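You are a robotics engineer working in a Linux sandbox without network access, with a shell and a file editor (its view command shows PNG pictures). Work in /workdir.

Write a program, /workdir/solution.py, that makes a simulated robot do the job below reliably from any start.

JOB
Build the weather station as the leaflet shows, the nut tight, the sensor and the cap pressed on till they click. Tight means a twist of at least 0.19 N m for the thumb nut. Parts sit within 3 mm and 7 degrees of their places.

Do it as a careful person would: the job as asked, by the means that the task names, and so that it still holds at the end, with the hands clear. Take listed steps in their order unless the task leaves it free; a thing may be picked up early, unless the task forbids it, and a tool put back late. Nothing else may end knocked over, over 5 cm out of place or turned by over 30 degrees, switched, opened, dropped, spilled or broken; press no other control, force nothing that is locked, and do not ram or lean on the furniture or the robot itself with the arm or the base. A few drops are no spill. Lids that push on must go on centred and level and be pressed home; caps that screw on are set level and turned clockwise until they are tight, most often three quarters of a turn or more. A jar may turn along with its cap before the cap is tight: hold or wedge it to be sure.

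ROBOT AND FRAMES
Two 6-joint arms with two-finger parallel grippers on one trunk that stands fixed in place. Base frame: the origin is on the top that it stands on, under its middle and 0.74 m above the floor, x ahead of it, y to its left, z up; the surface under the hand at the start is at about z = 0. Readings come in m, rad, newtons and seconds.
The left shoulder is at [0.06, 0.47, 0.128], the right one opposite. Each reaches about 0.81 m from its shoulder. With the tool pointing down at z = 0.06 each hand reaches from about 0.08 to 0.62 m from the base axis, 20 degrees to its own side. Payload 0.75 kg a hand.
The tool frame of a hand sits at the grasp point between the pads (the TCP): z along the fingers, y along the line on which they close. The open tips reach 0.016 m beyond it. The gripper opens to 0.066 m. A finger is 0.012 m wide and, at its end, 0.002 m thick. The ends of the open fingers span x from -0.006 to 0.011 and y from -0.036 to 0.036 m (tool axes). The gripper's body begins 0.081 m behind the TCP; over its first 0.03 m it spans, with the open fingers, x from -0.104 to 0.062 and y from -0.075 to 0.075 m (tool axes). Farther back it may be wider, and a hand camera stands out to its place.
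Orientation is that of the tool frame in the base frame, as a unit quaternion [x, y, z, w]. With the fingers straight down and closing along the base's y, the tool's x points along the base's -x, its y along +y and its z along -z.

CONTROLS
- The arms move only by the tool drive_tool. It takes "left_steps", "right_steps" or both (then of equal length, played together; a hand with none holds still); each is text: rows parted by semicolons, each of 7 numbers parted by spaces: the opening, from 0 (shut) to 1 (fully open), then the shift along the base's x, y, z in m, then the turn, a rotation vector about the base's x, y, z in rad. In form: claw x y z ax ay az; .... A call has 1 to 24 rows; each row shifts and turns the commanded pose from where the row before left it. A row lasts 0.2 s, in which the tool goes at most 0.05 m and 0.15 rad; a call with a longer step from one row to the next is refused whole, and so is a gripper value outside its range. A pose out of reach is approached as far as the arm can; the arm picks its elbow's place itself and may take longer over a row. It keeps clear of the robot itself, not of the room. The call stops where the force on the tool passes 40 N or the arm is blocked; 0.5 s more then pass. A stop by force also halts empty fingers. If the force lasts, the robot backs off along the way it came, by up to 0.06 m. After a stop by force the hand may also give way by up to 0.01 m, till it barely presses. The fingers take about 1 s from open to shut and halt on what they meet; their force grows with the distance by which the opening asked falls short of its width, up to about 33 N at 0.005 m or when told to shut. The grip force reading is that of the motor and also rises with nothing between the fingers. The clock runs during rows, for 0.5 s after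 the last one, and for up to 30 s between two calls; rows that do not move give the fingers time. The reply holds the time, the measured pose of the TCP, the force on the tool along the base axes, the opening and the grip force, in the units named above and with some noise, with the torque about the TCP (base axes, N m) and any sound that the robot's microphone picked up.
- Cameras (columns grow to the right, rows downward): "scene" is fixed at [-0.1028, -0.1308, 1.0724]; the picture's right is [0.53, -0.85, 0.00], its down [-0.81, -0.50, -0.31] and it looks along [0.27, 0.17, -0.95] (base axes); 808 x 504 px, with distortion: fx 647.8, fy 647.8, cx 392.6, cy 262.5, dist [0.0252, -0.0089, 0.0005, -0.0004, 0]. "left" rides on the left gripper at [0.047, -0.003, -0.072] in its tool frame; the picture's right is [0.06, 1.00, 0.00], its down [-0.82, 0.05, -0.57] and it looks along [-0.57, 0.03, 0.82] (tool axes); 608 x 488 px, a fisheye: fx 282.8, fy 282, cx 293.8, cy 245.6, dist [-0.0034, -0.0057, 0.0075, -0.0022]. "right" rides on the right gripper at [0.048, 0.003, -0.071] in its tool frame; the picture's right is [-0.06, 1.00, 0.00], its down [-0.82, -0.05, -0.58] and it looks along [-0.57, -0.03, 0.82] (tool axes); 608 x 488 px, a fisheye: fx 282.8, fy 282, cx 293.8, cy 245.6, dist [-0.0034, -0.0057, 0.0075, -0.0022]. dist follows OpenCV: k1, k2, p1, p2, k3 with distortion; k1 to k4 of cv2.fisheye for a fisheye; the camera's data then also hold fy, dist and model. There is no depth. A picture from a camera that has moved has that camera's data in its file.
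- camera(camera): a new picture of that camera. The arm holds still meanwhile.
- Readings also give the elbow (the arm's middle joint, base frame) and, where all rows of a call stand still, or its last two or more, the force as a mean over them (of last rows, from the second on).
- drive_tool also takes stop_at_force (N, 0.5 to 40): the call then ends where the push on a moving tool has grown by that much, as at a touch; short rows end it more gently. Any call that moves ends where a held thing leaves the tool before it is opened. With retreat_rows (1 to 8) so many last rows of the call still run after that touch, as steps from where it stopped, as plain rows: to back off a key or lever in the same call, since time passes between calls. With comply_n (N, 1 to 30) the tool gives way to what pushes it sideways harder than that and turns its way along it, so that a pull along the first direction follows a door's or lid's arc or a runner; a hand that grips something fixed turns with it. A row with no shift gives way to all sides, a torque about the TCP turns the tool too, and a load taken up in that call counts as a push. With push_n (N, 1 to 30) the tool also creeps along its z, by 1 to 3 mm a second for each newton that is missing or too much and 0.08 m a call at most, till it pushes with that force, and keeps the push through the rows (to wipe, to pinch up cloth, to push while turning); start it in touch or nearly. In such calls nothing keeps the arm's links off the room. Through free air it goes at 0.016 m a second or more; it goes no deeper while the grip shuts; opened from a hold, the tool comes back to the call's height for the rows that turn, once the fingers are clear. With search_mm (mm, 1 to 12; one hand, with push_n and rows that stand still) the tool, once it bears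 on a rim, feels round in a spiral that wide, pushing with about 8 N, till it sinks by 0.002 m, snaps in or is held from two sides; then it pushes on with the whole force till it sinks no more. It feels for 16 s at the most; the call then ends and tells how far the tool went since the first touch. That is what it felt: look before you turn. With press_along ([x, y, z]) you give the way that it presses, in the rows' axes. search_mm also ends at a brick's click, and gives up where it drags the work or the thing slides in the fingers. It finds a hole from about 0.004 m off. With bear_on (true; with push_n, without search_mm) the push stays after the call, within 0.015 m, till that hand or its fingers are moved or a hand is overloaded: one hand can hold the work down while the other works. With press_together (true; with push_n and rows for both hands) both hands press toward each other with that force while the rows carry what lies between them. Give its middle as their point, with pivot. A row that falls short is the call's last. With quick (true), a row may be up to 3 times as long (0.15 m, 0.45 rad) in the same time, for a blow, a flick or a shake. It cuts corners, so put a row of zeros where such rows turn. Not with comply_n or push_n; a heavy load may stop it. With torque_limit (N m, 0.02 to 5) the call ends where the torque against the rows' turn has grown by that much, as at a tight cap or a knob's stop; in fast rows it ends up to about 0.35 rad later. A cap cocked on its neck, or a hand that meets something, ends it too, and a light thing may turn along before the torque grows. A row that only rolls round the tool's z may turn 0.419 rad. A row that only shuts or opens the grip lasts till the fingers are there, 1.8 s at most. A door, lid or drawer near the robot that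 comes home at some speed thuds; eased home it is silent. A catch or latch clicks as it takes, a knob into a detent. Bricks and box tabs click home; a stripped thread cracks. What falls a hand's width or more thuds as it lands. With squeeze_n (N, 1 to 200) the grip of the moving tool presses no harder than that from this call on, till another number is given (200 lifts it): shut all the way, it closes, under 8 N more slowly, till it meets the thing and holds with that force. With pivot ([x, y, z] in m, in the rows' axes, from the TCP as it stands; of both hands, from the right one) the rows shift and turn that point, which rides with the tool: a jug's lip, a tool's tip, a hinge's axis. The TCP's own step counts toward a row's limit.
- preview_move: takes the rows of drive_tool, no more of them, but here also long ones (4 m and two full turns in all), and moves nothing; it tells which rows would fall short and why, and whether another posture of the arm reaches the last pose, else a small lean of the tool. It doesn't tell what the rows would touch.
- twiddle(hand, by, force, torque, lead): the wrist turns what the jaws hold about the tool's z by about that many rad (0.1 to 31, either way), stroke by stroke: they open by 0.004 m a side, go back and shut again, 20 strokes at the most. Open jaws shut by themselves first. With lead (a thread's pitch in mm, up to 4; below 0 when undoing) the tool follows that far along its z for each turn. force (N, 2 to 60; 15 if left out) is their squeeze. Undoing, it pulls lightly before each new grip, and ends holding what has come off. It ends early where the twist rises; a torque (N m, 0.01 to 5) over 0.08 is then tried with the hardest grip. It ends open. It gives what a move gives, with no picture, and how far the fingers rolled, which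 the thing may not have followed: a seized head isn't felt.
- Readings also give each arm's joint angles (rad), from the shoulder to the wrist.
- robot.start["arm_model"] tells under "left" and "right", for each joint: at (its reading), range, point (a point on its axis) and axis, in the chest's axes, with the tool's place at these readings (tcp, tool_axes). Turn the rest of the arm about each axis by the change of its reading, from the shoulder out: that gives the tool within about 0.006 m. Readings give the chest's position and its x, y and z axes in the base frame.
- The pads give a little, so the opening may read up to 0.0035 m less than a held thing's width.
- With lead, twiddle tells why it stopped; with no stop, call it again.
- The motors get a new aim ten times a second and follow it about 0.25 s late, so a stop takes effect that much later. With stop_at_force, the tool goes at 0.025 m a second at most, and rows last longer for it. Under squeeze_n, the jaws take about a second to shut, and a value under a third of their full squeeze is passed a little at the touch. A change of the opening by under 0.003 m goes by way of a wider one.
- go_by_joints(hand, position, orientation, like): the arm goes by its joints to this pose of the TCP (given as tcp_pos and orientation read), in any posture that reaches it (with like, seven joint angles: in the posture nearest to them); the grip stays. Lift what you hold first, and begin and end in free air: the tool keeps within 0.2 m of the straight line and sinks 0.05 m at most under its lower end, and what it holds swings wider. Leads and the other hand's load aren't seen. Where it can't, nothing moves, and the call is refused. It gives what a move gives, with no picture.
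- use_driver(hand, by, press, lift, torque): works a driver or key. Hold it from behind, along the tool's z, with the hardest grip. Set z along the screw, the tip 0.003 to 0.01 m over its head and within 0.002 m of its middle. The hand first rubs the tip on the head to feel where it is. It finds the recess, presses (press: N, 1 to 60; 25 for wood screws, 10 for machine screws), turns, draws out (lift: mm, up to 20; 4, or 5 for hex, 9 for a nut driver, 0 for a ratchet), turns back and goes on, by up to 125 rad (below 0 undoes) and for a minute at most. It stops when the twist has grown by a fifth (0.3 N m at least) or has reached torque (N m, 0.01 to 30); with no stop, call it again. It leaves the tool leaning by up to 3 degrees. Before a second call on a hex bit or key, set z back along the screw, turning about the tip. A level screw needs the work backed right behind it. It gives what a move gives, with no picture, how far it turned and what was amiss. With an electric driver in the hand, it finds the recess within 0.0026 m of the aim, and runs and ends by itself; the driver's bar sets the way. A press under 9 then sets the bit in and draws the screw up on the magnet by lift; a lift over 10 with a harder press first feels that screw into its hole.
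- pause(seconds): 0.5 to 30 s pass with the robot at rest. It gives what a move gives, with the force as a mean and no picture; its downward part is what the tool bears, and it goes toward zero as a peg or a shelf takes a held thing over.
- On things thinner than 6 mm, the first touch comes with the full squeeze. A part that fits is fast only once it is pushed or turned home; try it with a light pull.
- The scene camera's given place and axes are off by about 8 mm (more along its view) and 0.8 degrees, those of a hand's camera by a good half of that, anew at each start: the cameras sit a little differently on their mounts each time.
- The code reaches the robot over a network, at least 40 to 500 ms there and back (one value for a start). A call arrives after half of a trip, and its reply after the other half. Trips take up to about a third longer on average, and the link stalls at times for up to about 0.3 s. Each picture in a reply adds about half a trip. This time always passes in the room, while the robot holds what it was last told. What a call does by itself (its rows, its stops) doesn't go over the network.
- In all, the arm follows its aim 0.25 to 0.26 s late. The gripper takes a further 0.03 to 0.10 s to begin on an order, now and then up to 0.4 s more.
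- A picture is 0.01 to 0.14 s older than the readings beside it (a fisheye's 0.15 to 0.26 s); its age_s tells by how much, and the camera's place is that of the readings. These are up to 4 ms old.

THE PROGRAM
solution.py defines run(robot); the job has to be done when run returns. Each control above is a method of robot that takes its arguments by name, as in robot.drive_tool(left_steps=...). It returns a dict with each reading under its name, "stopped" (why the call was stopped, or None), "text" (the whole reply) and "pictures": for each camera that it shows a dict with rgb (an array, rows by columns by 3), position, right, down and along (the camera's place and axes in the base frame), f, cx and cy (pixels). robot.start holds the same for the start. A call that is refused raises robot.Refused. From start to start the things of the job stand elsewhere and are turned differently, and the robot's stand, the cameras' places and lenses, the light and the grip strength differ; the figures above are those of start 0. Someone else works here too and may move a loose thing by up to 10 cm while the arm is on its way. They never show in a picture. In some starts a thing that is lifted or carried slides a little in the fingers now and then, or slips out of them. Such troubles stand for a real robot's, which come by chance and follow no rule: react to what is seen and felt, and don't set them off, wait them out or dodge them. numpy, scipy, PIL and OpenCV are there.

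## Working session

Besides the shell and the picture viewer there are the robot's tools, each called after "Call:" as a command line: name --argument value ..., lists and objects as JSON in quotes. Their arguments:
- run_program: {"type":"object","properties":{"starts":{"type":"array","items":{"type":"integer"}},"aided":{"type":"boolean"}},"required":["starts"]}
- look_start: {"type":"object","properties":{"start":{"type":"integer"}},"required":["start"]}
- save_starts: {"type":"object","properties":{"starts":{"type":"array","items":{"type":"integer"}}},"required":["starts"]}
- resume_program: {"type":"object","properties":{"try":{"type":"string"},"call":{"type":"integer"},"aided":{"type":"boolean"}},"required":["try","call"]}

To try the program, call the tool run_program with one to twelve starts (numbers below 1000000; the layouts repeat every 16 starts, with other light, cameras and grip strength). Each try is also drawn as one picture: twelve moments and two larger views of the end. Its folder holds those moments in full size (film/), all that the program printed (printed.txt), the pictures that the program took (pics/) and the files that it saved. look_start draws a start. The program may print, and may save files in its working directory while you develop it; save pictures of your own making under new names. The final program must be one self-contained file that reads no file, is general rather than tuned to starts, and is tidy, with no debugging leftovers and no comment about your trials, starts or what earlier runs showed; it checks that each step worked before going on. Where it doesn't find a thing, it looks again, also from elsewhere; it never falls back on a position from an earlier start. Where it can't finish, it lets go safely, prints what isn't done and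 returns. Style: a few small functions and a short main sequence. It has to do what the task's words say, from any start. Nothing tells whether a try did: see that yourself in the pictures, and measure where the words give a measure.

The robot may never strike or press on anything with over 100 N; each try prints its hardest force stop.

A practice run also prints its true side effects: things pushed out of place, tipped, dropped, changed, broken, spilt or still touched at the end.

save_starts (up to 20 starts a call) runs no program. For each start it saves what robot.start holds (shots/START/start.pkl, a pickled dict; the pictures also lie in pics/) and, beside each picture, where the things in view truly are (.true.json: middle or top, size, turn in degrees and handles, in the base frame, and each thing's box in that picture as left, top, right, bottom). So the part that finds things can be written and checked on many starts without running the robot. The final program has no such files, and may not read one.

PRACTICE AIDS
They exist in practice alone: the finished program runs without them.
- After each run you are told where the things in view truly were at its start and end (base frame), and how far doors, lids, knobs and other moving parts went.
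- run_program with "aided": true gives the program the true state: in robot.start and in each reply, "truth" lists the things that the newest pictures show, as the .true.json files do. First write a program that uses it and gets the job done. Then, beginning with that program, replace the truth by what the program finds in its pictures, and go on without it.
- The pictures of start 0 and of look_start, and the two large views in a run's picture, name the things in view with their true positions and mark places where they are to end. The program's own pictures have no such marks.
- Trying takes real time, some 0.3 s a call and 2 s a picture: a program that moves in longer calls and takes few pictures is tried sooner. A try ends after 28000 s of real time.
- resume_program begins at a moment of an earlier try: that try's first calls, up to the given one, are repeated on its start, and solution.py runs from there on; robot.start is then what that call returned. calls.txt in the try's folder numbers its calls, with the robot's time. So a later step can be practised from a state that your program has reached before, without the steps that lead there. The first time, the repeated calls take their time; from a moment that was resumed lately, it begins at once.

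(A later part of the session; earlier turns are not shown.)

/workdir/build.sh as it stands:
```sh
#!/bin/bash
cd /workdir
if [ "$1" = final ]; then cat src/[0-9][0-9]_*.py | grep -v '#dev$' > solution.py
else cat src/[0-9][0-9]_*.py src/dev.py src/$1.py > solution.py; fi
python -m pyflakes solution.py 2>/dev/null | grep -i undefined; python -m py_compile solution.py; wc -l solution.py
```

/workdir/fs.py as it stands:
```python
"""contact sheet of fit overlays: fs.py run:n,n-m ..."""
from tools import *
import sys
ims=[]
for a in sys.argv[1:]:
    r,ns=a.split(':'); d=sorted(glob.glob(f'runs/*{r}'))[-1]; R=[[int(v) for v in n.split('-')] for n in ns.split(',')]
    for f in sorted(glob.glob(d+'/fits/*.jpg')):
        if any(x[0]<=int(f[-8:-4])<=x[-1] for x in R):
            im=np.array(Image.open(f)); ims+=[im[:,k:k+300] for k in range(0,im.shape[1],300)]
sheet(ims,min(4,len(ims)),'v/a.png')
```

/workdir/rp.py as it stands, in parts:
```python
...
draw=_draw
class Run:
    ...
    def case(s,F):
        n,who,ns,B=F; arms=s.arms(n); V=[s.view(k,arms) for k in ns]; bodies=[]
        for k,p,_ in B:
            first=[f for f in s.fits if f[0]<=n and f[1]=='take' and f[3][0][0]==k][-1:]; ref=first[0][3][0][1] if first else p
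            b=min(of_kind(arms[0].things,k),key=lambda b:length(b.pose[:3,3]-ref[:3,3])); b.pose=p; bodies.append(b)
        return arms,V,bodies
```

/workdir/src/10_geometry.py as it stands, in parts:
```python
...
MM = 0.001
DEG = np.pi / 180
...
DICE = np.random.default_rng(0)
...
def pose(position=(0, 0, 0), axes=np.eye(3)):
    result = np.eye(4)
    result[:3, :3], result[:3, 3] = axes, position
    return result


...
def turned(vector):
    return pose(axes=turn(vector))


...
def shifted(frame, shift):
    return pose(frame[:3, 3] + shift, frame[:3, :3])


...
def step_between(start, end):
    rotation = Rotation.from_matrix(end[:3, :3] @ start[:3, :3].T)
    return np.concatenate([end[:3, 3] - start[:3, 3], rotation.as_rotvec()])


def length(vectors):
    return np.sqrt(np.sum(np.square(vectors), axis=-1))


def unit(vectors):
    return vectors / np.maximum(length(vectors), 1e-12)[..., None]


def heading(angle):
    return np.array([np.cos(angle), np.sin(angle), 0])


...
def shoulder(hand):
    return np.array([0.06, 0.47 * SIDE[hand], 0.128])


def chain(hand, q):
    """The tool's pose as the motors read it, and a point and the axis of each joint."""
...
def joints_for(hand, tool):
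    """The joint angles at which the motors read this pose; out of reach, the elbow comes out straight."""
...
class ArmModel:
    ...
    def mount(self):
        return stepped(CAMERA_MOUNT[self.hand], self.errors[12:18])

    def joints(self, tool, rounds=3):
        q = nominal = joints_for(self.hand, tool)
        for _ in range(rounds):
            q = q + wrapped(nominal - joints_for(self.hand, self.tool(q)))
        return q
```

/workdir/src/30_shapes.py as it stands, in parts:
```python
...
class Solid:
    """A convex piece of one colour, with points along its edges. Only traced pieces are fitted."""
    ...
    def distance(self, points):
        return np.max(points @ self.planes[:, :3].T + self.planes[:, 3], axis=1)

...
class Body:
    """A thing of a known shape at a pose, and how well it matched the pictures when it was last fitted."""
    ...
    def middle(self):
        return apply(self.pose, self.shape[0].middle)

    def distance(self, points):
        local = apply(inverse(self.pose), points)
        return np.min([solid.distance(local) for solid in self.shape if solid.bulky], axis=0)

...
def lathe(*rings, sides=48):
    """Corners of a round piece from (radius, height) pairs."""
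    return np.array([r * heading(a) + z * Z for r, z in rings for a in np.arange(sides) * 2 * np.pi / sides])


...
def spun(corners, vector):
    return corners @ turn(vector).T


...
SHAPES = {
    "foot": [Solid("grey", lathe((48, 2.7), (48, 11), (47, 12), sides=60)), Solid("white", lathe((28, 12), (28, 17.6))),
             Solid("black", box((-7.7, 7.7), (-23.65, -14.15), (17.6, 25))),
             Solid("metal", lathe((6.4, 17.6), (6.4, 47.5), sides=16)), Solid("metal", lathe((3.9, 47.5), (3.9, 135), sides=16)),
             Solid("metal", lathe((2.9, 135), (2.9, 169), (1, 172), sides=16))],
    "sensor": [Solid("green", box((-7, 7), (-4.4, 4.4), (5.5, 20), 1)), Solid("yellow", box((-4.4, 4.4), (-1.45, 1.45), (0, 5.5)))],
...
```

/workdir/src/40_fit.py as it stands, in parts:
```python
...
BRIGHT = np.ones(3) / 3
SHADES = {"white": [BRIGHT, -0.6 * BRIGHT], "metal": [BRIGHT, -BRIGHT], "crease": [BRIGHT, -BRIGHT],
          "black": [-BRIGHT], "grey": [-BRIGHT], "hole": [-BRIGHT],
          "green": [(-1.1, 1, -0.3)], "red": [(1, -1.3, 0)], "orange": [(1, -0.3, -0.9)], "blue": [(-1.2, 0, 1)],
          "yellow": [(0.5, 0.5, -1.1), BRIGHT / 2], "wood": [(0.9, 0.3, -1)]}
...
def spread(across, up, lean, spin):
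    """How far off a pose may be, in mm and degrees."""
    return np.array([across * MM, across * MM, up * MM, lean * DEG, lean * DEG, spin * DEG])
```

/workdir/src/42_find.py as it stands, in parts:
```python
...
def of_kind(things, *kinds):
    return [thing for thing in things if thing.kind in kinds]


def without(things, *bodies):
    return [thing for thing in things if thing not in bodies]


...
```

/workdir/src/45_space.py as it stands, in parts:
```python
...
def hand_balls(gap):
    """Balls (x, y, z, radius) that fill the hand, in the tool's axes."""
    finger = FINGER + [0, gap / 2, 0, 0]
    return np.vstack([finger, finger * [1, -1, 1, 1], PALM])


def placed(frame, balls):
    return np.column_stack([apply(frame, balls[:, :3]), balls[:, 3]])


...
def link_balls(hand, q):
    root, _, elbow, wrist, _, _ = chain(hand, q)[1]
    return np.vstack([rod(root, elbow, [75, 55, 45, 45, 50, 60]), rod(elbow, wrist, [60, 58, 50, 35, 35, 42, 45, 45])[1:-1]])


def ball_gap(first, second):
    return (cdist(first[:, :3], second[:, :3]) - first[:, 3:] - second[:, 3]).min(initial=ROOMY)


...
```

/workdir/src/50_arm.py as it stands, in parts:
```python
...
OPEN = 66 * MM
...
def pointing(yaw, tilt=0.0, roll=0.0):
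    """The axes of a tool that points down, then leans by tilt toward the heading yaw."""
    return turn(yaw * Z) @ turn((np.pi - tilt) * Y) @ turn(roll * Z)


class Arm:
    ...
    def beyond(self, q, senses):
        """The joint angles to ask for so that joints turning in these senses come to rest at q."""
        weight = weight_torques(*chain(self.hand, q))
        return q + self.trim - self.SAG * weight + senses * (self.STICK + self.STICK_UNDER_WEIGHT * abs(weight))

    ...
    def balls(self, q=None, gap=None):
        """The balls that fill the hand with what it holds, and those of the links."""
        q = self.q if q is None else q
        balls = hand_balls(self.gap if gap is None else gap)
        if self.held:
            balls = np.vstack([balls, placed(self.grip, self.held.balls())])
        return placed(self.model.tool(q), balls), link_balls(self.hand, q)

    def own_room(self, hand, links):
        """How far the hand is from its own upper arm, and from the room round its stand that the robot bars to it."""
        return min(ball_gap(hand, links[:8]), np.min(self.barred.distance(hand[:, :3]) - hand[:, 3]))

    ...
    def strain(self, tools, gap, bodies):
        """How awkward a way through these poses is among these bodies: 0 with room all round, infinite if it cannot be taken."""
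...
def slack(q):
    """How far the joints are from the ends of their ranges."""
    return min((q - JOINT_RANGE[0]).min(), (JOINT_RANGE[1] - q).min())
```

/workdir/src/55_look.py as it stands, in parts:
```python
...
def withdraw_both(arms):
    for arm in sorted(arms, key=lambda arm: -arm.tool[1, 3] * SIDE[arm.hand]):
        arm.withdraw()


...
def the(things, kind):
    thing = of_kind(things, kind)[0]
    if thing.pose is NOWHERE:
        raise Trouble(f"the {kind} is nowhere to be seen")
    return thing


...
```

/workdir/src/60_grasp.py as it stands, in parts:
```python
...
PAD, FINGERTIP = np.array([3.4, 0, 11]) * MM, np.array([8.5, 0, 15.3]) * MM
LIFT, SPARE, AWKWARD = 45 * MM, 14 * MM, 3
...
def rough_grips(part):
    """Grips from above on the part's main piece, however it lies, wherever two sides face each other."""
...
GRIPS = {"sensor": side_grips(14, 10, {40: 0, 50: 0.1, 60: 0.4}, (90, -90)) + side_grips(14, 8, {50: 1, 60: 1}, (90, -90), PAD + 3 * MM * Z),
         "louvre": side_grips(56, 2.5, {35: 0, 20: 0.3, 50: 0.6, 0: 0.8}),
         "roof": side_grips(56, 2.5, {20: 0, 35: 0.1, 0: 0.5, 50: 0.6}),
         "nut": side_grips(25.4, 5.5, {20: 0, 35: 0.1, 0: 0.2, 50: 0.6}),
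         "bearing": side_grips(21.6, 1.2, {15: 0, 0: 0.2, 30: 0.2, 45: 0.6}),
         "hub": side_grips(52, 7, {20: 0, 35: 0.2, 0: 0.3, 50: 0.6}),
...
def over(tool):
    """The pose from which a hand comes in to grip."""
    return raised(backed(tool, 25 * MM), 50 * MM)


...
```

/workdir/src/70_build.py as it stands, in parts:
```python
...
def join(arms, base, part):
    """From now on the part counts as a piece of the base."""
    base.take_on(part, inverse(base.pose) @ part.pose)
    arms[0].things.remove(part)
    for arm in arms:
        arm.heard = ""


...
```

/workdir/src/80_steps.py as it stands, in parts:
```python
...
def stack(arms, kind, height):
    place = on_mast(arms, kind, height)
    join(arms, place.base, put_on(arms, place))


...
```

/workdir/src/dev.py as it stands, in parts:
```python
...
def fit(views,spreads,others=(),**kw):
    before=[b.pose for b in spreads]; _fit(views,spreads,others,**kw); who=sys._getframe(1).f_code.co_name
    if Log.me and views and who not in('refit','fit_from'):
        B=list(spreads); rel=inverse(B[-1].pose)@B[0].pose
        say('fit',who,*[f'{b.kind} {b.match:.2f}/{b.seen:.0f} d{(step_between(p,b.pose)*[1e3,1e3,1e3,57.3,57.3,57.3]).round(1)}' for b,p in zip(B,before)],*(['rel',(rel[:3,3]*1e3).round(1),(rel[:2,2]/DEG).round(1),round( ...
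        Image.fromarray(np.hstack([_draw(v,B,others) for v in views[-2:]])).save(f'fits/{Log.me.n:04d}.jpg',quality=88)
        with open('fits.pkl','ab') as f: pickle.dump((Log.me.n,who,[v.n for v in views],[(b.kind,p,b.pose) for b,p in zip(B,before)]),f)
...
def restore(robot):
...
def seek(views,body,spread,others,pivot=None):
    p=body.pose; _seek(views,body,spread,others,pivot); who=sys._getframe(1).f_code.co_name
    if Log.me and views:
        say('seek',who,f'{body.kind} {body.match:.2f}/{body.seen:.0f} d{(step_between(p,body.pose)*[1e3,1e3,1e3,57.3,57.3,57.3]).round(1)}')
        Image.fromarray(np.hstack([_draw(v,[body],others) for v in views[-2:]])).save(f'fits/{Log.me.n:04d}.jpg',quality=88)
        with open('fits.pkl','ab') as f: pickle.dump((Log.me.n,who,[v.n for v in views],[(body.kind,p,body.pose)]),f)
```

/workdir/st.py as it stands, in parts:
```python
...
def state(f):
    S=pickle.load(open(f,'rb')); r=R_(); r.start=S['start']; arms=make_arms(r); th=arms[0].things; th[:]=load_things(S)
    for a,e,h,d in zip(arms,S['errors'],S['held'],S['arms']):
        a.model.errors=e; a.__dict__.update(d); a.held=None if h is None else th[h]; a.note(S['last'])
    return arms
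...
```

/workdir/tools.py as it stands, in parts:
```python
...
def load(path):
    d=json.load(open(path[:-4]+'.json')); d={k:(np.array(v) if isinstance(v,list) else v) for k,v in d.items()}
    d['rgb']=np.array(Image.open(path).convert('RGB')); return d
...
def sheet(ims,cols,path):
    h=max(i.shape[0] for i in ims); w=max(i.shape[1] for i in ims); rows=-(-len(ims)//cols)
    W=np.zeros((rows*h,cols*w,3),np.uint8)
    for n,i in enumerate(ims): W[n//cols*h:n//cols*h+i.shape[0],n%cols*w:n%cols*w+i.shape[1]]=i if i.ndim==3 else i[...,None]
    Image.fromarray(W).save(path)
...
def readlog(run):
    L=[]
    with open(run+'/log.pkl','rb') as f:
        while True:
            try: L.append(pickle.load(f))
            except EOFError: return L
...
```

View /workdir/v/a.png

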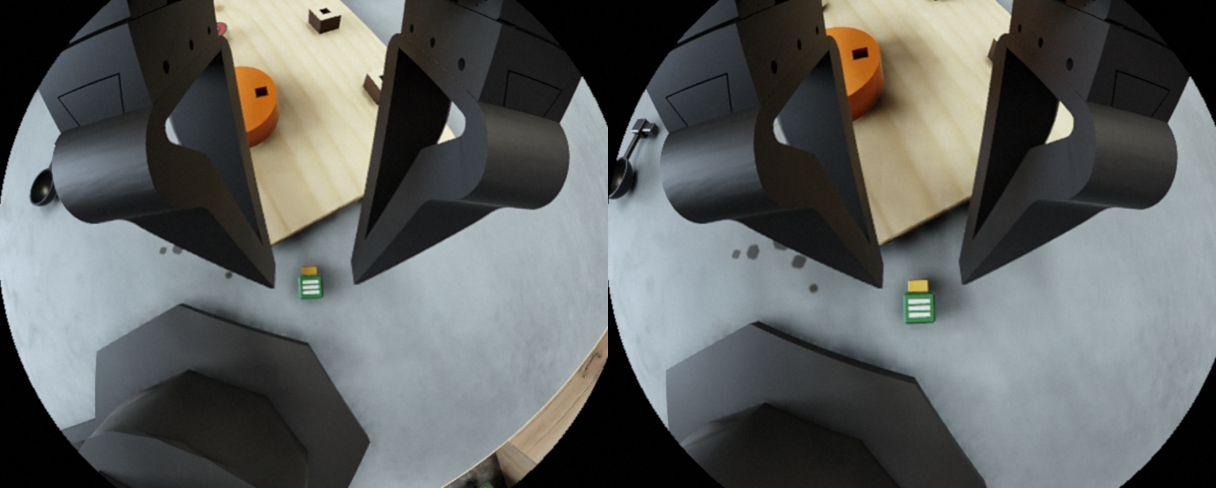

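```bash
cd /workdir && grep -l preview src/*.py; cat src/e10.py; ls runs | tr '\n' ' '; grep -h SAVE runs/031_start41/dev.txt; python - <<'E'
from tools import *
for d in sorted(glob.glob('runs/0*')):
    try: L=[l for l in readlog(d) if l[1]=='preview_move']
    except: continue
    if L:
        print(d,len(L)); seen=set()
        for l in L:
            k=('body' in l[3]['text'],'joint' in l[3]['text'][:300])
            if k not in seen: seen.add(k); print(str(l[3])[:700])
E
```

```text
src/e11.py
src/e3.py
STANCES=[(c,shifted(g,-29*MM*X)) for c,g in side_grips(14,{55:0,50:.2})]
def hold_down(arm,foot,sweep):
    arm.opening=56*MM; best=[]
    for (c,g),spin in itertools.product(STANCES,spins(10)):
        tool=foot.pose@spin@g; s=arm.strain(tool,arm.opening,arm.things)
        if s<np.inf: best.append((c+s+3*(1-ball_gap(arm.sweep([tool]),sweep)/ROOMY),s,tool))
    c,s,tool=min(best,key=lambda e:e[0]); say('hold',len(best),c,s,arm.model.joints(tool))
    arm.travel(backed(tool,50*MM)); fit([arm.other.look(),arm.look()],{foot:spread(3,1,.6,8)},without(arm.things,foot))
    arm.slide(raised(tool,3*MM)); arm.settle(raised(tool,1*MM),1.5*MM,1.5*MM,PAD); arm.slide(raised(tool,-4*MM),free=False); show(arm,foot,'touch')
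    arm.press(18); show(arm,foot,'press')
def show(arm,foot,w): say(w,Log.me.t,apply(inverse(foot.pose)@arm.tool,11*MM*Z)/MM,arm.tool[:2,2]/DEG,arm.q[5],arm.gap/MM,arm.force,arm.twist)
def run(robot):
    arms,step=restore(robot); arm=[a for a in arms if a.held][0]; foot=of_kind(arm.things,'foot')[0]; nut=arm.held
    for a in arms: a.aim=a.felt_aim
    arm.slide(tool_for(arm,foot.pose@pose(130.5*MM*Z)),free=False); measure(arm,foot); arm.held=None; arm.open_to(.036)
    T=arm.tool; sweep=np.vstack([b for a in np.linspace(-2.8,2.8,15) for b in arm.balls(np.r_[arm.q[:5],a])])
    hold_down(arm.other,foot,sweep)
    for k in range(9):
        arm.roll_to(-2.8)
        fit([arm.other.look(),arm.look()],{nut:spread(4,1,1,5),foot:spread(4,1,.6,8)},without(arm.things,nut,foot))
        if nut.match<.6: break
        arm.drive([STILL]); save(arms,k)
        tool=like(pose(nut.pose[:3,3]),arm.tool@inverse(GRIPS['nut'][0][1]),'nut')@GRIPS['nut'][0][1]
        arm.settle(tool,MM,1.5*MM,11*MM*Z); arm.open_to(0); show(arm,foot,'shut')
        for a in (0,2.8):
            r=arm.roll_to(a,.3,torque_limit=.15); show(arm,foot,'roll')
            if r['stopped']: break
        if r['stopped'] and (inverse(foot.pose)@nut.pose)[2,3]<.1265: break
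        arm.open_to(.036)
    arm.drive([STILL]); save(arms,'snug')
    for k in range(6):
        r=arm.roll_to(arm.q[5]+.06,.03,torque_limit=.5); show(arm,foot,'tight')
        if abs(arm.twist)>.5: break
    save(arms,'tight')
002_start0 003_start0 004_start0 004_start3 004_start4 005_start0 007_start16 007_start17 007_start18 007_start19 007_start20 007_start21 007_start22 007_start23 008_start24 008_start25 008_start26 008_start27 008_start28 008_start29 008_start30 008_start31 009_start17 009_start19 009_start21 009_start26 010_start17 011_start26 012_start26 013_start17 013_start19 013_start26 014_start26 015_start17 016_start17 017_start17 018_start17 019_start17 020_start17 021_start17 022_start17 023_start17 024_start17 025_start17 026_start17 027_start17 028_start17 029_start0 030_start32 030_start33 030_start35 030_start37 031_start34 031_start36 031_start38 031_start39 031_start40 031_start41 031_start42 031_start43 031_start44 031_start45 031_start46 031_start47 65 SAVE 0 t=147 cpu=39
72 SAVE t71 t=157 cpu=41
143 SAVE t142 t=287 cpu=47
215 SAVE t214 t=419 cpu=53
284 SAVE t283 t=547 cpu=59
362 SAVE t361 t=690 cpu=65
434 SAVE t433 t=823 cpu=70
```

```bash
cd /workdir && cat src/e11.py; ls runs/029_start0; head -c 1500 runs/029_start0/printed.txt; ls *.py | tr '\n' ' '; grep -l "029" *.py
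```

```text
def run(robot):
    arms=make_arms(Log(robot)); arm=arms[0]; arm.follow([np.array([0,-.3,1.9,0,1.3,0.])]); out=[]; q0=joints_for('left',arm.aim)
    while len(out)<220:
        q=np.array([DICE.uniform(-2.2,.5),DICE.uniform(-.7,.3),DICE.uniform(2.3,3),DICE.uniform(-1.2,1.2),DICE.uniform(.3,1.8),DICE.uniform(-2.9,2.9)])
        T=chain('left',q)[0]; B=placed(T,hand_balls(.066)); g=ball_gap(B,link_balls('left',q)[:8])
        if not(0<T[2,3]<.1 and -.04<g<0): continue
        Q=np.vstack([np.linspace(q0,np.r_[q[0],q0[1:3],q[3:]],8),np.linspace(np.r_[q[0],q0[1:3],q[3:]],q,31)[[5,10,15,18,19,20,21,22,23,24,25,26,27,28,29,30]]]); tools=[chain('left',a)[0] for a in Q]
        try: r=robot.preview_move(left_steps=';'.join(' '.join('%.6f'%v for v in (1,*step_between(a,b))) for a,b in zip(tools,tools[1:])))['text']
        except robot.Refused as e: r='REFUSED '+str(e)
        out.append((Q,r))
    pickle.dump(out,open('prev.pkl','wb')); print(out[0][1][:500])
calls.txt
dev.txt
film
film.png
fits
log.pkl
pics
prev.pkl
printed.txt
solution.py
left hand would fall short: row 16, 17, 18, 19, 20, 21, 22, 23 (row 16: the arm would meet the robot's body; short by 0.003 m and 0.017 rad; no clear posture reaches the last pose from here)
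a1.py a2.py a3.py a4.py a5.py a6.py a7.py a8.py b1.py b2.py b3.py b4.py b5.py b6.py c1.py c2.py c3.py dims.py ed.py fitk.py fs.py lay.py mock.py off.py p.py q1.py q2.py q3.py q4.py q5.py q6.py q7.py q8.py q9.py r1.py r2.py r3.py r4.py rp.py sfm.py smoke.py solution.py st.py t1.py t2.py t3.py t4.py t41.py t5.py tools.py fitk.py
solution.py
```

```bash
cd /workdir && cat > src/e12.py <<'E'
def prev(robot,arm,Q,tools,op):
    T=[chain(arm.hand,a)[0] for a in Q]+tools
    try: return robot.preview_move(**{arm.hand+'_steps':';'.join(' '.join('%.6f'%v for v in (op,*step_between(a,b))) for a,b in zip(T,T[1:]))})['text']
    except robot.Refused as e: return 'REFUSED '+str(e)
def run(robot):
    arms,k=restore(robot); th=arms[0].things; out=[]; withdraw_both(arms)
    for arm,part,grips in ((arms[1],the(th,'sensor'),None),(arms[0],min(of_kind(th,'louvre'),key=lambda b:length(b.pose[:3,3]-shoulder('left'))),GRIPS['louvre'])):
        q0=joints_for(arm.hand,arm.aim)
        for p in grips or rough_grips(part):
          for extra in (0,5,10) if not grips else (0,):
            T=part.pose@p.grip@pose(PAD)@turned(-extra*DEG*Y)@pose(-PAD); q=arm.model.joints(T); own=arm.own_room(*arm.balls(q,min(OPEN,p.width+SPARE)))
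            arm.own_room=lambda *a:1; s=arm.strain([T,over(T)],p.width+SPARE/2,without(th,part)); del arm.own_room
            if s<np.inf and own>-.012: out.append((part.kind,T,s,own,prev(robot,arm,np.linspace(q0,arm.model.joints(over(T)),8),[chain(arm.hand,arm.beyond(q,0))[0]],min(1,(p.width+SPARE)/OPEN))))
    pickle.dump(out,open('grips.pkl','wb')); out=[]; arm=arms[1]; q0=joints_for(arm.hand,arm.aim)
    while len(out)<500:
        b=DICE.uniform(-20,125)*DEG; axes=pointing(b+np.pi+DICE.normal(0,.5),DICE.uniform(-5,50)*DEG,DICE.uniform(-np.pi,np.pi)); z=DICE.uniform(4,16)*MM; op=DICE.choice([.4,1])
        tool=lambda r:pose(shoulder('right')*(X+Y)+r*heading(b)+z*Z-axes@PAD,axes)
        rs=[r for r in np.r_[.26:.1:-.002] if arm.own_room(*arm.balls(joints_for('right',tool(r)),op*OPEN))>0 and slack(joints_for('right',tool(r)))>0]
        if not rs: continue
        tools=[tool(r) for r in rs[-1]+np.linspace(.036,-.021,20)]; Q=[joints_for('right',t) for t in tools]
        if min(map(slack,Q))<-.05: continue
        out.append((op,tools,prev(robot,arm,np.linspace(q0,Q[0],6)[:-1],tools,op)))
    pickle.dump(out,open('prev.pkl','wb'))
E
echo 031_start41:0 > load.txt; ./build.sh e12
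```

```text
1825 solution.py
```

Call:
resume_program --try "031_start41" --call 65

```text
start 41: the program ran to its end; ended at 222 s after 519 calls; force stops 0; side effects: none; picture: runs/032_start41/film.png
truly, at the start (base frame, m): mast foot middle [0.135, 0.003, 0.086], turned 72.0 degrees; louvre dish middle [0.104, 0.16, 0.008], turned 21.0 degrees; louvre dish middle [0.103, 0.352, 0.008], turned -97.0 degrees; louvre dish middle [0.26, 0.093, 0.008], turned 172.0 degrees; louvre dish middle [0.311, 0.301, 0.008], turned -128.0 degrees; roof dish middle [0.212, 0.198, 0.008], turned -36.0 degrees; ball bearing middle [0.207, -0.2, 0.021], turned -90.0 degrees; rotor hub middle [0.194, -0.279, 0.022], turned -136.0 degrees; wind cup middle [0.031, -0.216, 0.008], turned -131.0 degrees; wind cup middle [0.333, -0.166, 0.011], turned 1.0 degrees; wind cup middle [0.322, -0.041, 0.008], turned 53.0 degrees; humidity sensor middle [0.182, -0.395, 0.005], turned 154.0 degrees; thumb nut middle [0.162, -0.101, 0.007], turned -104.0 degrees; mast cap middle [0.444, -0.336, 0.012], turned -39.0 degrees; leaflet middle [0.519, 0.065, 0.133], turned -94.0 degrees; parts board middle [0.245, -0.245, 0.014], turned -90.0 degrees
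truly, at the end (base frame, m): mast foot middle [0.135, 0.003, 0.086], turned 72.0 degrees; louvre dish middle [0.104, 0.16, 0.008], turned 21.0 degrees; louvre dish middle [0.103, 0.352, 0.008], turned -97.0 degrees; louvre dish middle [0.26, 0.093, 0.008], turned 172.0 degrees; louvre dish middle [0.311, 0.301, 0.008], turned -128.0 degrees; roof dish middle [0.212, 0.198, 0.008], turned -36.0 degrees; ball bearing middle [0.207, -0.2, 0.021], turned -90.0 degrees; rotor hub middle [0.194, -0.279, 0.022], turned -136.0 degrees; wind cup middle [0.031, -0.216, 0.008], turned -131.0 degrees; wind cup middle [0.333, -0.166, 0.011], turned 1.0 degrees; wind cup middle [0.322, -0.041, 0.008], turned 53.0 degrees; humidity sensor middle [0.182, -0.395, 0.005], turned 154.0 degrees; thumb nut middle [0.162, -0.101, 0.007], turned -104.0 degrees; mast cap middle [0.444, -0.336, 0.012], turned -39.0 degrees; parts board middle [0.245, -0.245, 0.014], turned -90.0 degrees; leaflet middle [0.519, 0.065, 0.133], turned -94.0 degrees
```

```bash
cd /workdir && cat > t42.py <<'E'
from st import *
import re
arms=state('runs/031_start41/state_0.pkl')
print([a.model.errors[:12]*1e3 for a in arms])
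for k,T,s,own,t in sorted(pickle.load(open('runs/032_start41/grips.pkl','rb')),key=lambda e:(e[0],e[3])):
    a=arms[k=='sensor']; q=a.model.joints(T); N=chain(a.hand,a.beyond(q,0))[0]; B=placed(N,hand_balls(.028 if k=='sensor' else .066)); d=a.barred.distance(B[:,:3])-B[:,3]
    print(k,'tilt %.0f s %.1f own %.0f nominal %.0f(%d) link %.0f'%(np.arccos(-T[2,2])/DEG,s,own/MM,d.min()/MM,d.argmin(),ball_gap(B,link_balls(a.hand,q)[:8])/MM),q[2:],re.sub(r'.*short by','',t)[:40])
a=arms[1]; D=[]
for op,tools,t in pickle.load(open('runs/032_start41/prev.pkl','rb')):
    m=re.search(r"\(row (\d+): the arm would meet.*short by ([\d.]+)",t)
    if not m: D.append(None); continue
    k=int(m[1])-5
    if k<1: D.append('early'); continue
    T=tools[k-1]; B=placed(T,hand_balls(op*OPEN)); d=a.barred.distance(B[:,:3])-B[:,3]; q=joints_for('right',T)
    D.append((op,d.min()/MM,d.argmin(),ball_gap(B,link_balls('right',q)[:8])/MM,q[0]/DEG,q[5]/DEG,np.arccos(-T[2,2])/DEG))
print(D.count(None),D.count('early')); D=np.array([d for d in D if isinstance(d,tuple)])
for op in (.4,1): print(op,np.percentile(D[D[:,0]==op,1],[0,5,25,50,75,95,100]))
for b in np.unique(D[:,2]): print(b,(D[:,2]==b).sum(),np.percentile(D[D[:,2]==b,1],[0,50,100]))
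E
python t42.py
```

```text
[array([ -0.76,  -0.59,   0.95,   3.54,   7.17,  -0.08, -16.1 ,  -6.9 ,   2.95,  82.33,   4.51, -36.81]), array([  2.34,   0.3 ,   0.31,  -1.2 ,   4.27,   0.06,  11.32,  -4.52,   0.1 ,  -0.17, -28.94,  -0.1 ])]
sensor tilt 5 s 0.7 own -12 nominal -11(22) link 17 [2.7  0.02 0.88 0.16] every row is in reach
sensor tilt 5 s 1.2 own -11 nominal -13(9) link 16 [ 2.8   0.08  0.77 -0.7 ]  0.075 m and 0.017 rad; no clear posture
sensor tilt 10 s 1.1 own -6 nominal -9(19) link -9 [ 2.68 -0.1   0.94  2.73]  0.056 m and 0.0 rad; no clear posture r
sensor tilt 0 s 0.9 own -6 nominal -8(9) link 21 [ 2.76 -0.    0.82 -0.57]  0.071 m and 0.0 rad; no clear posture r
sensor tilt 10 s 0.8 own -5 nominal -6(22) link 25 [2.65 0.03 0.95 0.13] every row is in reach
sensor tilt 5 s 0.7 own -1 nominal -4(9) link 25 [ 2.71 -0.06  0.88 -0.47]  0.056 m and 0.0 rad; no clear posture r
sensor tilt 15 s 1.4 own 0 nominal -4(19) link -0 [ 2.64 -0.14  1.    2.79]  0.041 m and 0.0 rad; no clear posture r
sensor tilt 15 s 1.0 own 3 nominal 2(22) link 25 [2.6  0.04 1.01 0.11] every row is in reach
sensor tilt 10 s 0.7 own 4 nominal 1(9) link 25 [ 2.67 -0.1   0.93 -0.4 ]  0.023 m and 0.0 rad; no clear posture r
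sensor tilt 20 s 1.9 own 5 nominal 1(19) link 9 [ 2.59 -0.16  1.06  2.84]  0.003 m and 0.0 rad; another posture of
sensor tilt 15 s 0.8 own 9 nominal 5(9) link 25 [ 2.62 -0.13  0.99 -0.34] every row is in reach
sensor tilt 25 s 2.5 own 10 nominal 6(19) link 20 [ 2.55 -0.18  1.12  2.88] every row is in reach
sensor tilt 20 s 1.0 own 12 nominal 10(9) link 25 [ 2.57 -0.15  1.05 -0.29] every row is in reach
sensor tilt 30 s 3.2 own 14 nominal 10(19) link 25 [ 2.5  -0.19  1.19  2.92] every row is in reach
sensor tilt 35 s 4.2 own 16 nominal 11(11) link 25 [ 2.46 -0.2   1.25  2.94] every row is in reach
sensor tilt 30 s 1.9 own 16 nominal 11(1) link 25 [ 2.48 -0.19  1.18 -0.22] every row is in reach
sensor tilt 25 s 1.2 own 16 nominal 11(1) link 25 [ 2.53 -0.17  1.12 -0.25] every row is in reach
32 0
0.4 [-19.24 -11.    -1.78   7.39  13.53  17.9   21.16]
1 [-21.81 -10.17  -4.82  -1.6    1.09   4.62   7.7 ]
0.0 13 [-11.18  -3.11  15.03]
1.0 18 [-11.21  -0.32  20.27]
2.0 4 [-5.75  1.57 15.18]
3.0 7 [-18.65   4.98  18.1 ]
4.0 6 [-10.26  -1.71   5.87]
5.0 16 [-5.07 11.83 21.16]
6.0 6 [-4.5  -1.28  3.4 ]
7.0 5 [-9.39 -3.22  8.47]
8.0 43 [-9.41  0.12 16.43]
9.0 43 [-10.68   3.64  18.44]
10.0 2 [-6.05 -3.49 -0.94]
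11.0 11 [-16.61  -1.78  14.07]
12.0 21 [-21.81  -2.62  13.7 ]
13.0 12 [-7.11  3.63 20.03]
14.0 11 [-1.56  4.66 19.27]
15.0 11 [-3.32  2.86 15.71]
16.0 14 [-8.07  7.64 20.11]
17.0 4 [-3.07 -0.54  4.2 ]
18.0 9 [-6.07  2.08  9.66]
19.0 45 [-11.12   0.15  18.12]
20.0 29 [-10.79   3.6   17.39]
21.0 1 [-6.97 -6.97 -6.97]
22.0 47 [-18.58  -6.66   7.08]
34.0 16 [-5.27  4.59 15.95]
35.0 23 [-9.28  3.07 18.08]
36.0 18 [-5.84  9.21 17.28]
37.0 25 [-13.86   1.98  17.63]
40.0 4 [-11.07  -4.55  -1.99]
41.0 4 [-11.    -3.29  -1.41]
```

```bash
cd /workdir && ./build.sh f; export OMP_NUM_THREADS=1; python mock.py 25 | cut -c1-400; cat > t43.py <<'E'
from st import *
import re
arms=state('runs/031_start41/state_0.pkl'); a=arms[1]; D=[]; BB=[]
for op,tools,t in pickle.load(open('runs/032_start41/prev.pkl','rb')):
    m=re.search(r"\(row (\d+): the arm would meet.*short by ([\d.]+)",t)
    if not m: continue
    k=int(m[1])-5; T=shifted(tools[k],unit(tools[0][:3,3]-tools[1][:3,3])*float(m[2])); B=placed(T,hand_balls(OPEN)); d=a.barred.distance(B[:,:3])-B[:,3]; q=joints_for('right',T)
    D.append((float(m[2]),d.min()/MM,d.argmin(),ball_gap(B,link_balls('right',q)[:8])/MM,q[0]/DEG,q[5]/DEG,np.arccos(-T[2,2])/DEG)); BB.append(T)
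D=np.array(D); print(collections.Counter(D[:,0])); pickle.dump(BB,open('bound.pkl','wb'))
ims=[]
for lo,hi in ((0,20),(20,45),(45,70),(70,95),(95,120),(120,150)):
    im=np.full((400,400,3),255,np.uint8); z=(lo+hi)/2
    for T in BB:
        for x,y,zz,r in (placed(T,hand_balls(OPEN))-[.06,-.47,0,0])/MM:
            if r>abs(zz-z): cv2.circle(im,(int(150+x*1.5),int(250-y*1.5)),int(1.5*np.sqrt(r*r-(zz-z)**2)),(150,150,220),-1)
    g=np.stack(np.meshgrid((np.arange(400)-150)/1.5+60,(250-np.arange(400))/1.5-470),-1).reshape(-1,2)*MM; d=a.barred.distance(np.c_[g,np.full(len(g),z*MM)]).reshape(400,400); im[abs(d)<.4*MM]=0
    for k in range(-100,200,50): cv2.circle(im,(int(150+k*1.5),250),2,(255,0,0),-1); cv2.circle(im,(150,int(250-k*1.5)),2,(255,0,0),-1)
    cv2.putText(im,'z %d'%z,(5,390),0,.6,(0,0,0)); ims.append(im)
sheet(ims,3,'v/a.png')
E
python t43.py
```

```text
1816 solution.py
-- 25 sen r 5.8, foo r 3.8, sen r 1.7, lou r 0.3, lou l 0.0, lou l 0.2, lou l 7.4, lou l 0.0, roo l 0.2, nut r 0.0, bea r 0.0, hub r 0.0, cap r 0.0, cup r 1.9, cup l 2.6, cup r 4.7, left 0 t=0 cpu=41
calls 519 rows 3114 cpu 41
Counter({np.float64(0.004): 166, np.float64(0.005): 153, np.float64(0.003): 77, np.float64(0.006): 72})
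```

View /workdir/v/a.png

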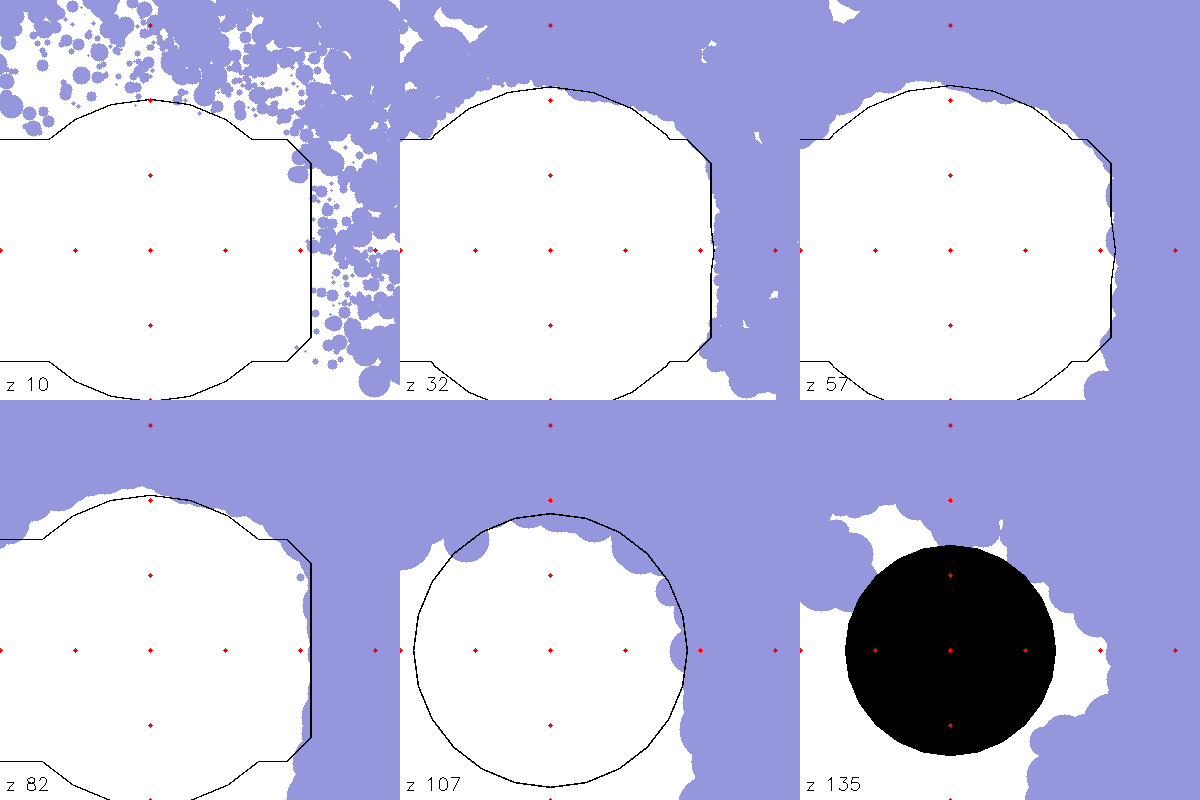

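```bash
cd /workdir && grep -H "fit take" runs/03[01]_*/dev.txt | awk '{split($5,a,"/"); if (a[1]<0.72) print}' | sed 's/runs.03._start//; s/.dev.txt//; s/  */ /g'; grep -h "fit take" runs/03[01]_*/dev.txt | wc -l; grep -H TROUBLE runs/03[01]_*/dev.txt | grep -v start41 | sed 's/runs.03._start//; s/.dev.txt//; s/\[.succeeds.,//; s/,//g' | tr -d "'" | cut -c1-170
```

```text
35:777 fit take cup 0.55/396 d[-0. 0.1 -0.2 0.4 0.6 -0.4]
35:779 fit take cup 0.55/852 d[-0.3 0.3 -1. 2.7 0.9 0.4]
37:139 fit take louvre 0.11/650 d[-3.5 -2.5 -0.3 -0.1 0.4 1.3]
37:797 fit take cup 0.69/348 d[ 0.1 -0. 0.3 0.6 -0.8 1.8]
37:799 fit take cup 0.56/717 d[ 0.9 0.1 -0. -0.3 1.8 -0.2]
37:884 fit take rotor 0.71/2158 d[-0.6 1.1 0. 0.3 0.1 -0. ]
37:901 fit take cup 0.67/339 d[ 0.2 -1. 0.7 -1.2 1. 1.1]
37:903 fit take cup 0.67/727 d[-0.4 0.3 1.3 -1.7 -3.2 0.6]
34:700 fit take cup 0.68/361 d[ 1.2 1. -0.4 0.8 0.1 -0.1]
34:702 fit take cup 0.63/837 d[-0. -0.2 -0.7 -0.8 1.1 -0.1]
34:733 fit take cup 0.39/358 d[-2.7 -0.4 0.3 -0.8 -1. -1.2]
34:809 fit take cup 0.71/730 d[-0. -0.2 0.1 1.6 2.3 -0. ]
36:671 fit take cup 0.58/335 d[-1.6 0.2 0.3 -0.3 0.3 -0. ]
36:673 fit take cup 0.70/729 d[ 1. -0.8 1.9 1.5 -0.2 -0.4]
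36:715 fit take cup 0.47/339 d[ 3.3 -3.7 -0.2 -1. 0.4 -1.4]
36:717 fit take cup 0.46/657 d[-0.1 0.4 0.1 -0.6 -0.9 -0.9]
36:748 fit take cup 0.66/331 d[ 1.5 2.8 -0.3 -0.2 2.4 -0.3]
36:750 fit take cup 0.56/715 d[ 0.1 -0.1 -0.2 1.2 1. 0.1]
38:533 fit take bearing 0.69/501 d[-0.1 -0.5 -0.4 1.4 -0.8 1.1]
38:629 fit take cup 0.63/351 d[ 0. -0.1 -0.2 -0.4 0.9 1.6]
38:631 fit take cup 0.63/737 d[ 0.2 0. -1. -1.4 0.4 -0. ]
38:741 fit take cup 0.65/339 d[-0.8 0.3 0.5 -2.1 -1.1 0.8]
39:763 fit take cup 0.66/318 d[-0. -0.4 0.1 1.5 0.4 -0.3]
41:67 fit take sensor 0.69/126 d[-0.1 0.1 -0.2 0.6 -0.2 0.6]
42:618 fit take cup 0.47/348 d[ 0.4 -1. 0.2 -0.5 -0.9 -0.9]
42:620 fit take cup 0.43/728 d[ 3.6 -0. -0.4 -1.5 2.7 -1.4]
42:746 fit take rotor 0.63/947 d[-0.5 -0.3 -0.8 -1. -0.6 0.9]
42:748 fit take rotor 0.62/2137 d[-0. 0. -0.1 -0.1 -0.1 0.1]
43:450 fit take bearing 0.71/219 d[ 0.7 -0.3 -0.1 -1.1 -0.3 0.7]
43:545 fit take cup 0.69/757 d[ 0.1 -0.1 0.4 -3.6 -0.6 -0.7]
44:205 fit take louvre 0.45/1322 d[ 0.1 0.1 -0.1 0. -0.1 -0.3]
44:784 fit take cup 0.70/338 d[ 0.6 1. 0. 1.7 1.1 -0.1]
44:786 fit take cup 0.63/720 d[ 0.2 -0.2 -0.4 1. 0.9 0.1]
44:856 fit take cup 0.65/328 d[ 1.4 2.7 -0.2 1.3 0.6 0.6]
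44:858 fit take cup 0.59/704 d[-0.2 -0.7 -0.7 1.1 1.6 0.2]
45:723 fit take cup 0.60/325 d[ 0.5 -0. -0.4 0.1 0.6 -0.1]
45:725 fit take cup 0.48/687 d[ 0.2 0.7 -0.4 0.5 -0.6 0. ]
46:709 fit take cup 0.71/684 d[ 0.4 0.2 0.1 -3. 0.1 -0.6]
46:771 fit take cup 0.57/399 d[-0.3 0.1 -0.7 1.1 0.2 -0.3]
46:773 fit take cup 0.54/886 d[-0. 0.1 -0.4 -0.2 -0.6 -0.1]
47:939 fit take cup 0.55/354 d[-3.4 -1.2 -1.3 0.1 5.2 0.7]
47:941 fit take cup 0.45/740 d[ 0.1 -0.3 -0.6 -0. 1. -0.2]
47:1038 fit take cup 0.63/343 d[-0.3 -0.1 0.6 1.7 -0.3 -1.8]
47:1054 fit take cup 0.32/361 d[ 0.9 -2.2 -0.1 -0.8 0.5 2.9]
47:1125 fit take cup 0.71/370 d[-1.2 -0.7 1.3 -0. -0. -0.1]
47:1127 fit take cup 0.70/769 d[-0.7 0. 0.7 0. -1.1 0.1]
47:1139 fit take cup 0.29/368 d[ 2.1 -3.4 -0.1 -0.3 0.1 1. ]
47:1209 fit take cup 0.56/332 d[-0.2 -2.1 0.1 1. 0.6 -1.2]
47:1211 fit take cup 0.52/724 d[-0.4 0.1 -0.3 0.5 1.8 -0.4]
530
32:691 TROUBLE stopped in row 5 (right hand): the held thing left the tool; the commanded pose is now the measured one  mount_cup put_on bring choose lay_out carry slide 
32:822 TROUBLE the fingers missed the cup  mount_cup put_on bring choose lay_out take]
33:336 TROUBLE the roof does not sit in its place  stack put_on]
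33:827 TROUBLE the rotor is not where it should be  mount_cup put_on bring choose make_handy look_over observe]
33:896 TROUBLE the rotor is not where it should be  mount_cup put_on look_over observe]
33:966 TROUBLE the rotor is not where it should be  mount_cup put_on look_over observe]
33:1032 TROUBLE the rotor is not where it should be  mount_cup put_on look_over observe]
33:1102 TROUBLE the rotor is not where it should be  mount_cup put_on look_over observe]
33:1168 TROUBLE the rotor is not where it should be  mount_cup put_on look_over observe]
37:139 TROUBLE the louvre is no longer where it was  stack put_on bring take]
37:283 TROUBLE the right arm finds no free way  stack put_on bring watch travel]
34:733 TROUBLE the cup is no longer where it was  mount_cup put_on bring take]
42:620 TROUBLE the cup is no longer where it was  mount_cup put_on bring take]
44:210 TROUBLE the fingers missed the louvre  stack put_on bring take]
45:349 TROUBLE no nut is to be seen  mount_nut put_on bring choose]
47:722 TROUBLE the cup does not sit in its place  mount_cup put_on]
47:959 TROUBLE the cup is not where it should be  mount_cup put_on insert measure observe]
47:1054 TROUBLE the cup is no longer where it was  mount_cup put_on bring take]
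47:1139 TROUBLE the cup is no longer where it was  mount_cup put_on bring take]
47:1248 TROUBLE the cup does not sit in its place  mount_cup put_on]
47:1324 TROUBLE the right arm came too close to the robot  mount_cup put_on bring take slide follow]
```

```bash
cd /workdir && python fs.py 030_start35:779 031_start36:717 031_start45:725 031_start46:773 031_start42:620 030_start37:799
```

```text
(no output)
```

View /workdir/v/a.png

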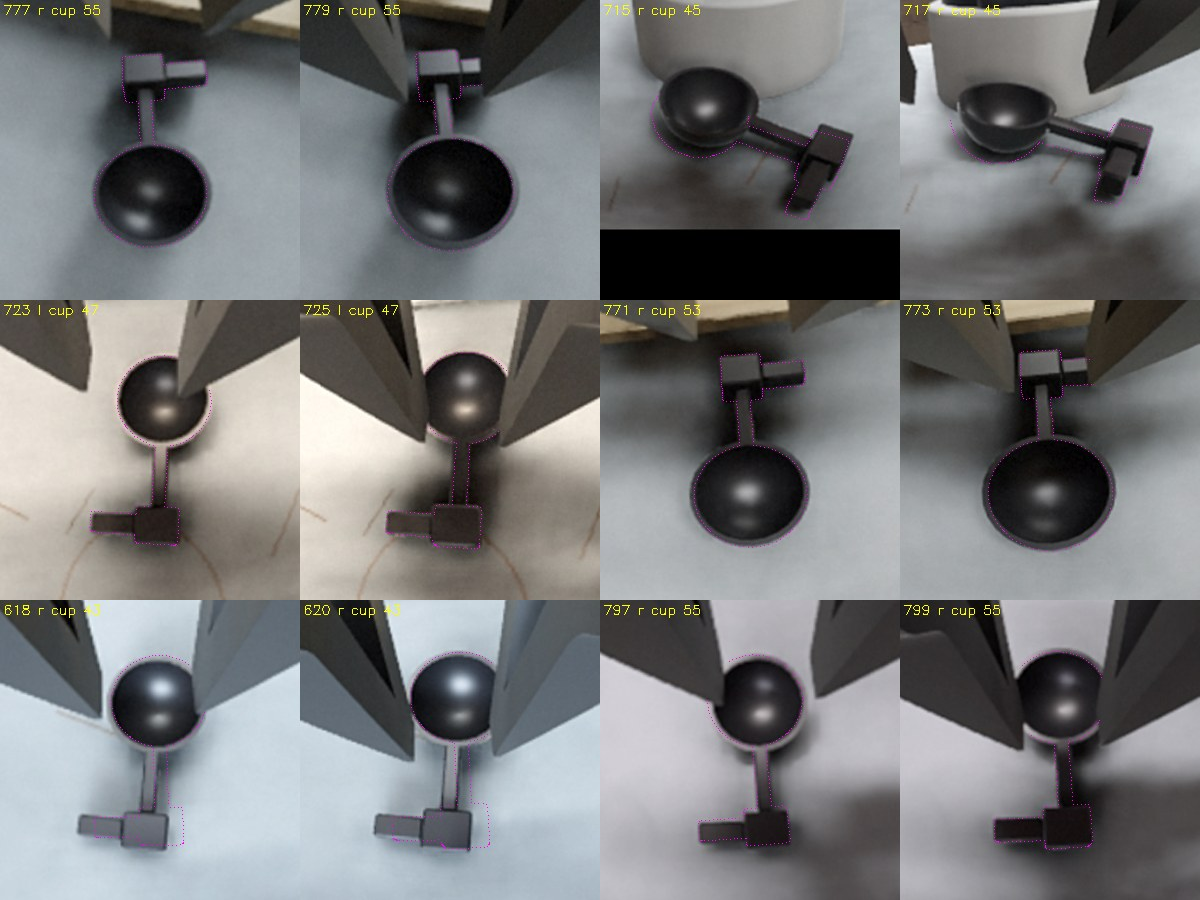

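```bash
cd /workdir && cat > r5.py <<'E'
from rp import *
import st
base=list(SHAPES['cup']); cases=[]
for name in sorted(glob.glob('runs/03[01]_*')):
    if name[-2:] in('41','47'): continue
    R=Run(name[5:]); T=[F for F in R.fits if F[1]=='take' and F[3][0][0]=='cup']
    for F,G in zip(T,T[1:]):
        if len(F[2])==1 and len(G[2])==2:
            arms,V,(b,)=R.case(G); cases.append((name[-2:],F[0],V,F[3][0][1],[t for t in without(arms[0].things,b) if t.kind!='cup']))
for c in cases:
    for v in c[2]: v.lens={k:x for k,x in v.lens.items() if k!='rgb'}
def trial(label,shape,shade,show=False):
    SHADES['black']=shade; M=[]; C=[]
    for name,n,V,p,others in cases:
        b=Body('cup',p,shape)
        for v in V: v.camera=v.tool@v.model.mount()
        m=[]
        for k in (1,2): seek(V[:k],b,spread(3,1,2,6),others,pose(b.middle())); m.append(b.match)
        if show: C.append((b.match,draw(V[1],[b],others)))
        lean=np.arcsin(b.pose[2,[0,2]])/DEG; w=Body('cup',shifted(b.pose,b.pose[:3,:3]@[.012,0,.014]),shape); fit(V[1:],{w:spread(3,1,2,6)},others,reach=2*MM); M.append([*m,w.match,*lean])
    M=np.array(M); print(label,*[np.percentile(M[:,k],[0,10,50,100]).round(2) for k in range(3)],M[:,3:].mean(0).round(1),M[:,3:].std(0).round(1),flush=True)
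    if show: sheet([c for _,c in sorted(C,key=lambda e:e[0])[:12]],4,'v/a.png')
def rim(r): return [Solid('hole',spun(lathe((r,0),(r,.02),sides=28),-90*DEG*X)+[43.2,2.2,0])]
print(len(cases))
trial('old',base,[-BRIGHT]); trial('both',base,[-BRIGHT,.6*BRIGHT])
for r in (14.2,14.6,15): trial(r,base+rim(r),[-BRIGHT,.6*BRIGHT],r==14.6)
E
export OMP_NUM_THREADS=1; time python r5.py
```

```text
52
old [0.55 0.66 0.81 0.99] [0.54 0.63 0.79 0.93] [0.02 0.04 0.08 0.18] [ 9.  -1.6] [3.1 5.1]
both [0.68 0.78 0.84 0.99] [0.67 0.71 0.83 0.93] [0.04 0.07 0.13 0.42] [ 9.3 -1.5] [2.9 4.3]
14.2 [0.46 0.63 0.7  0.84] [0.53 0.6  0.7  0.84] [0.04 0.06 0.1  0.22] [11.2 -1.9] [3.2 4.7]
Still running in the background as job /tmp/bash_jobs.1000/7a15c63def15 (pid 8816).
```

View /workdir/v/a.png

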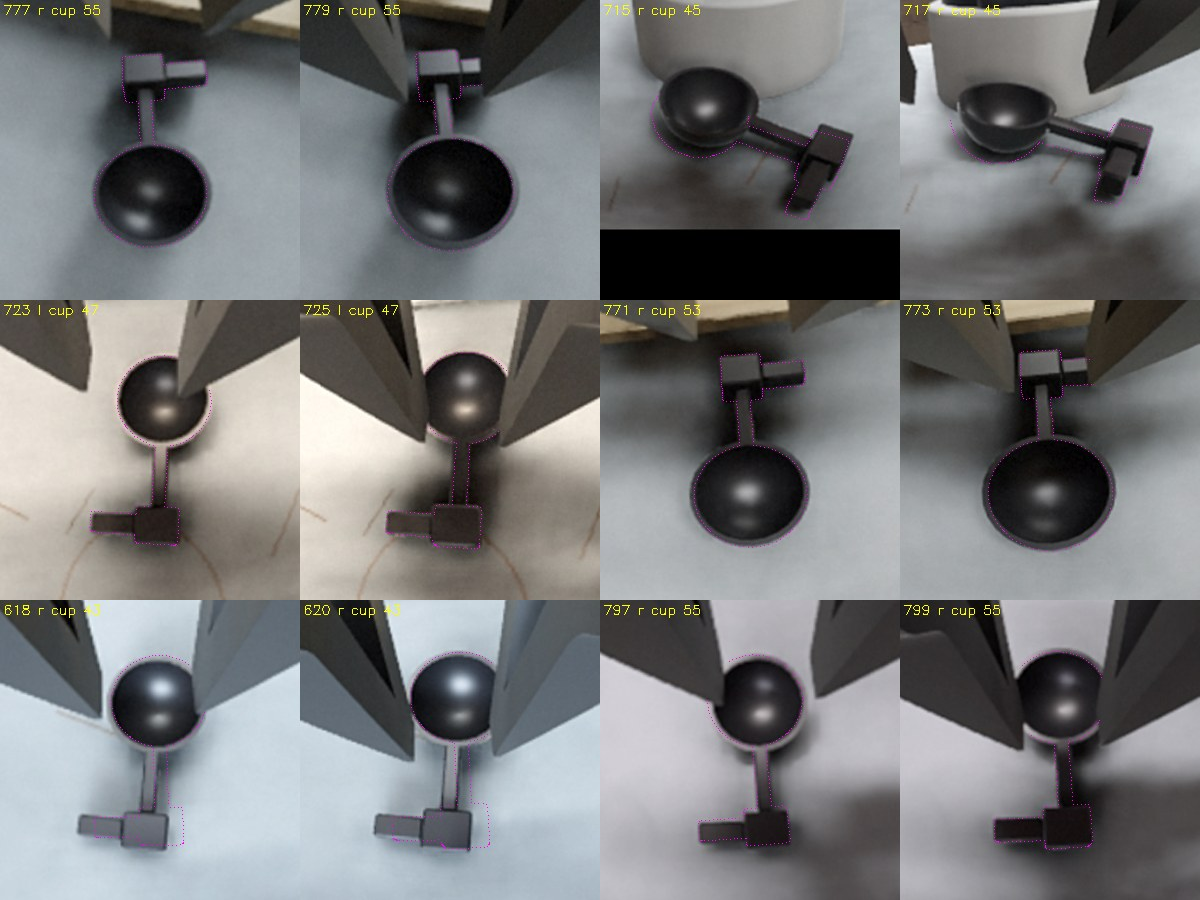

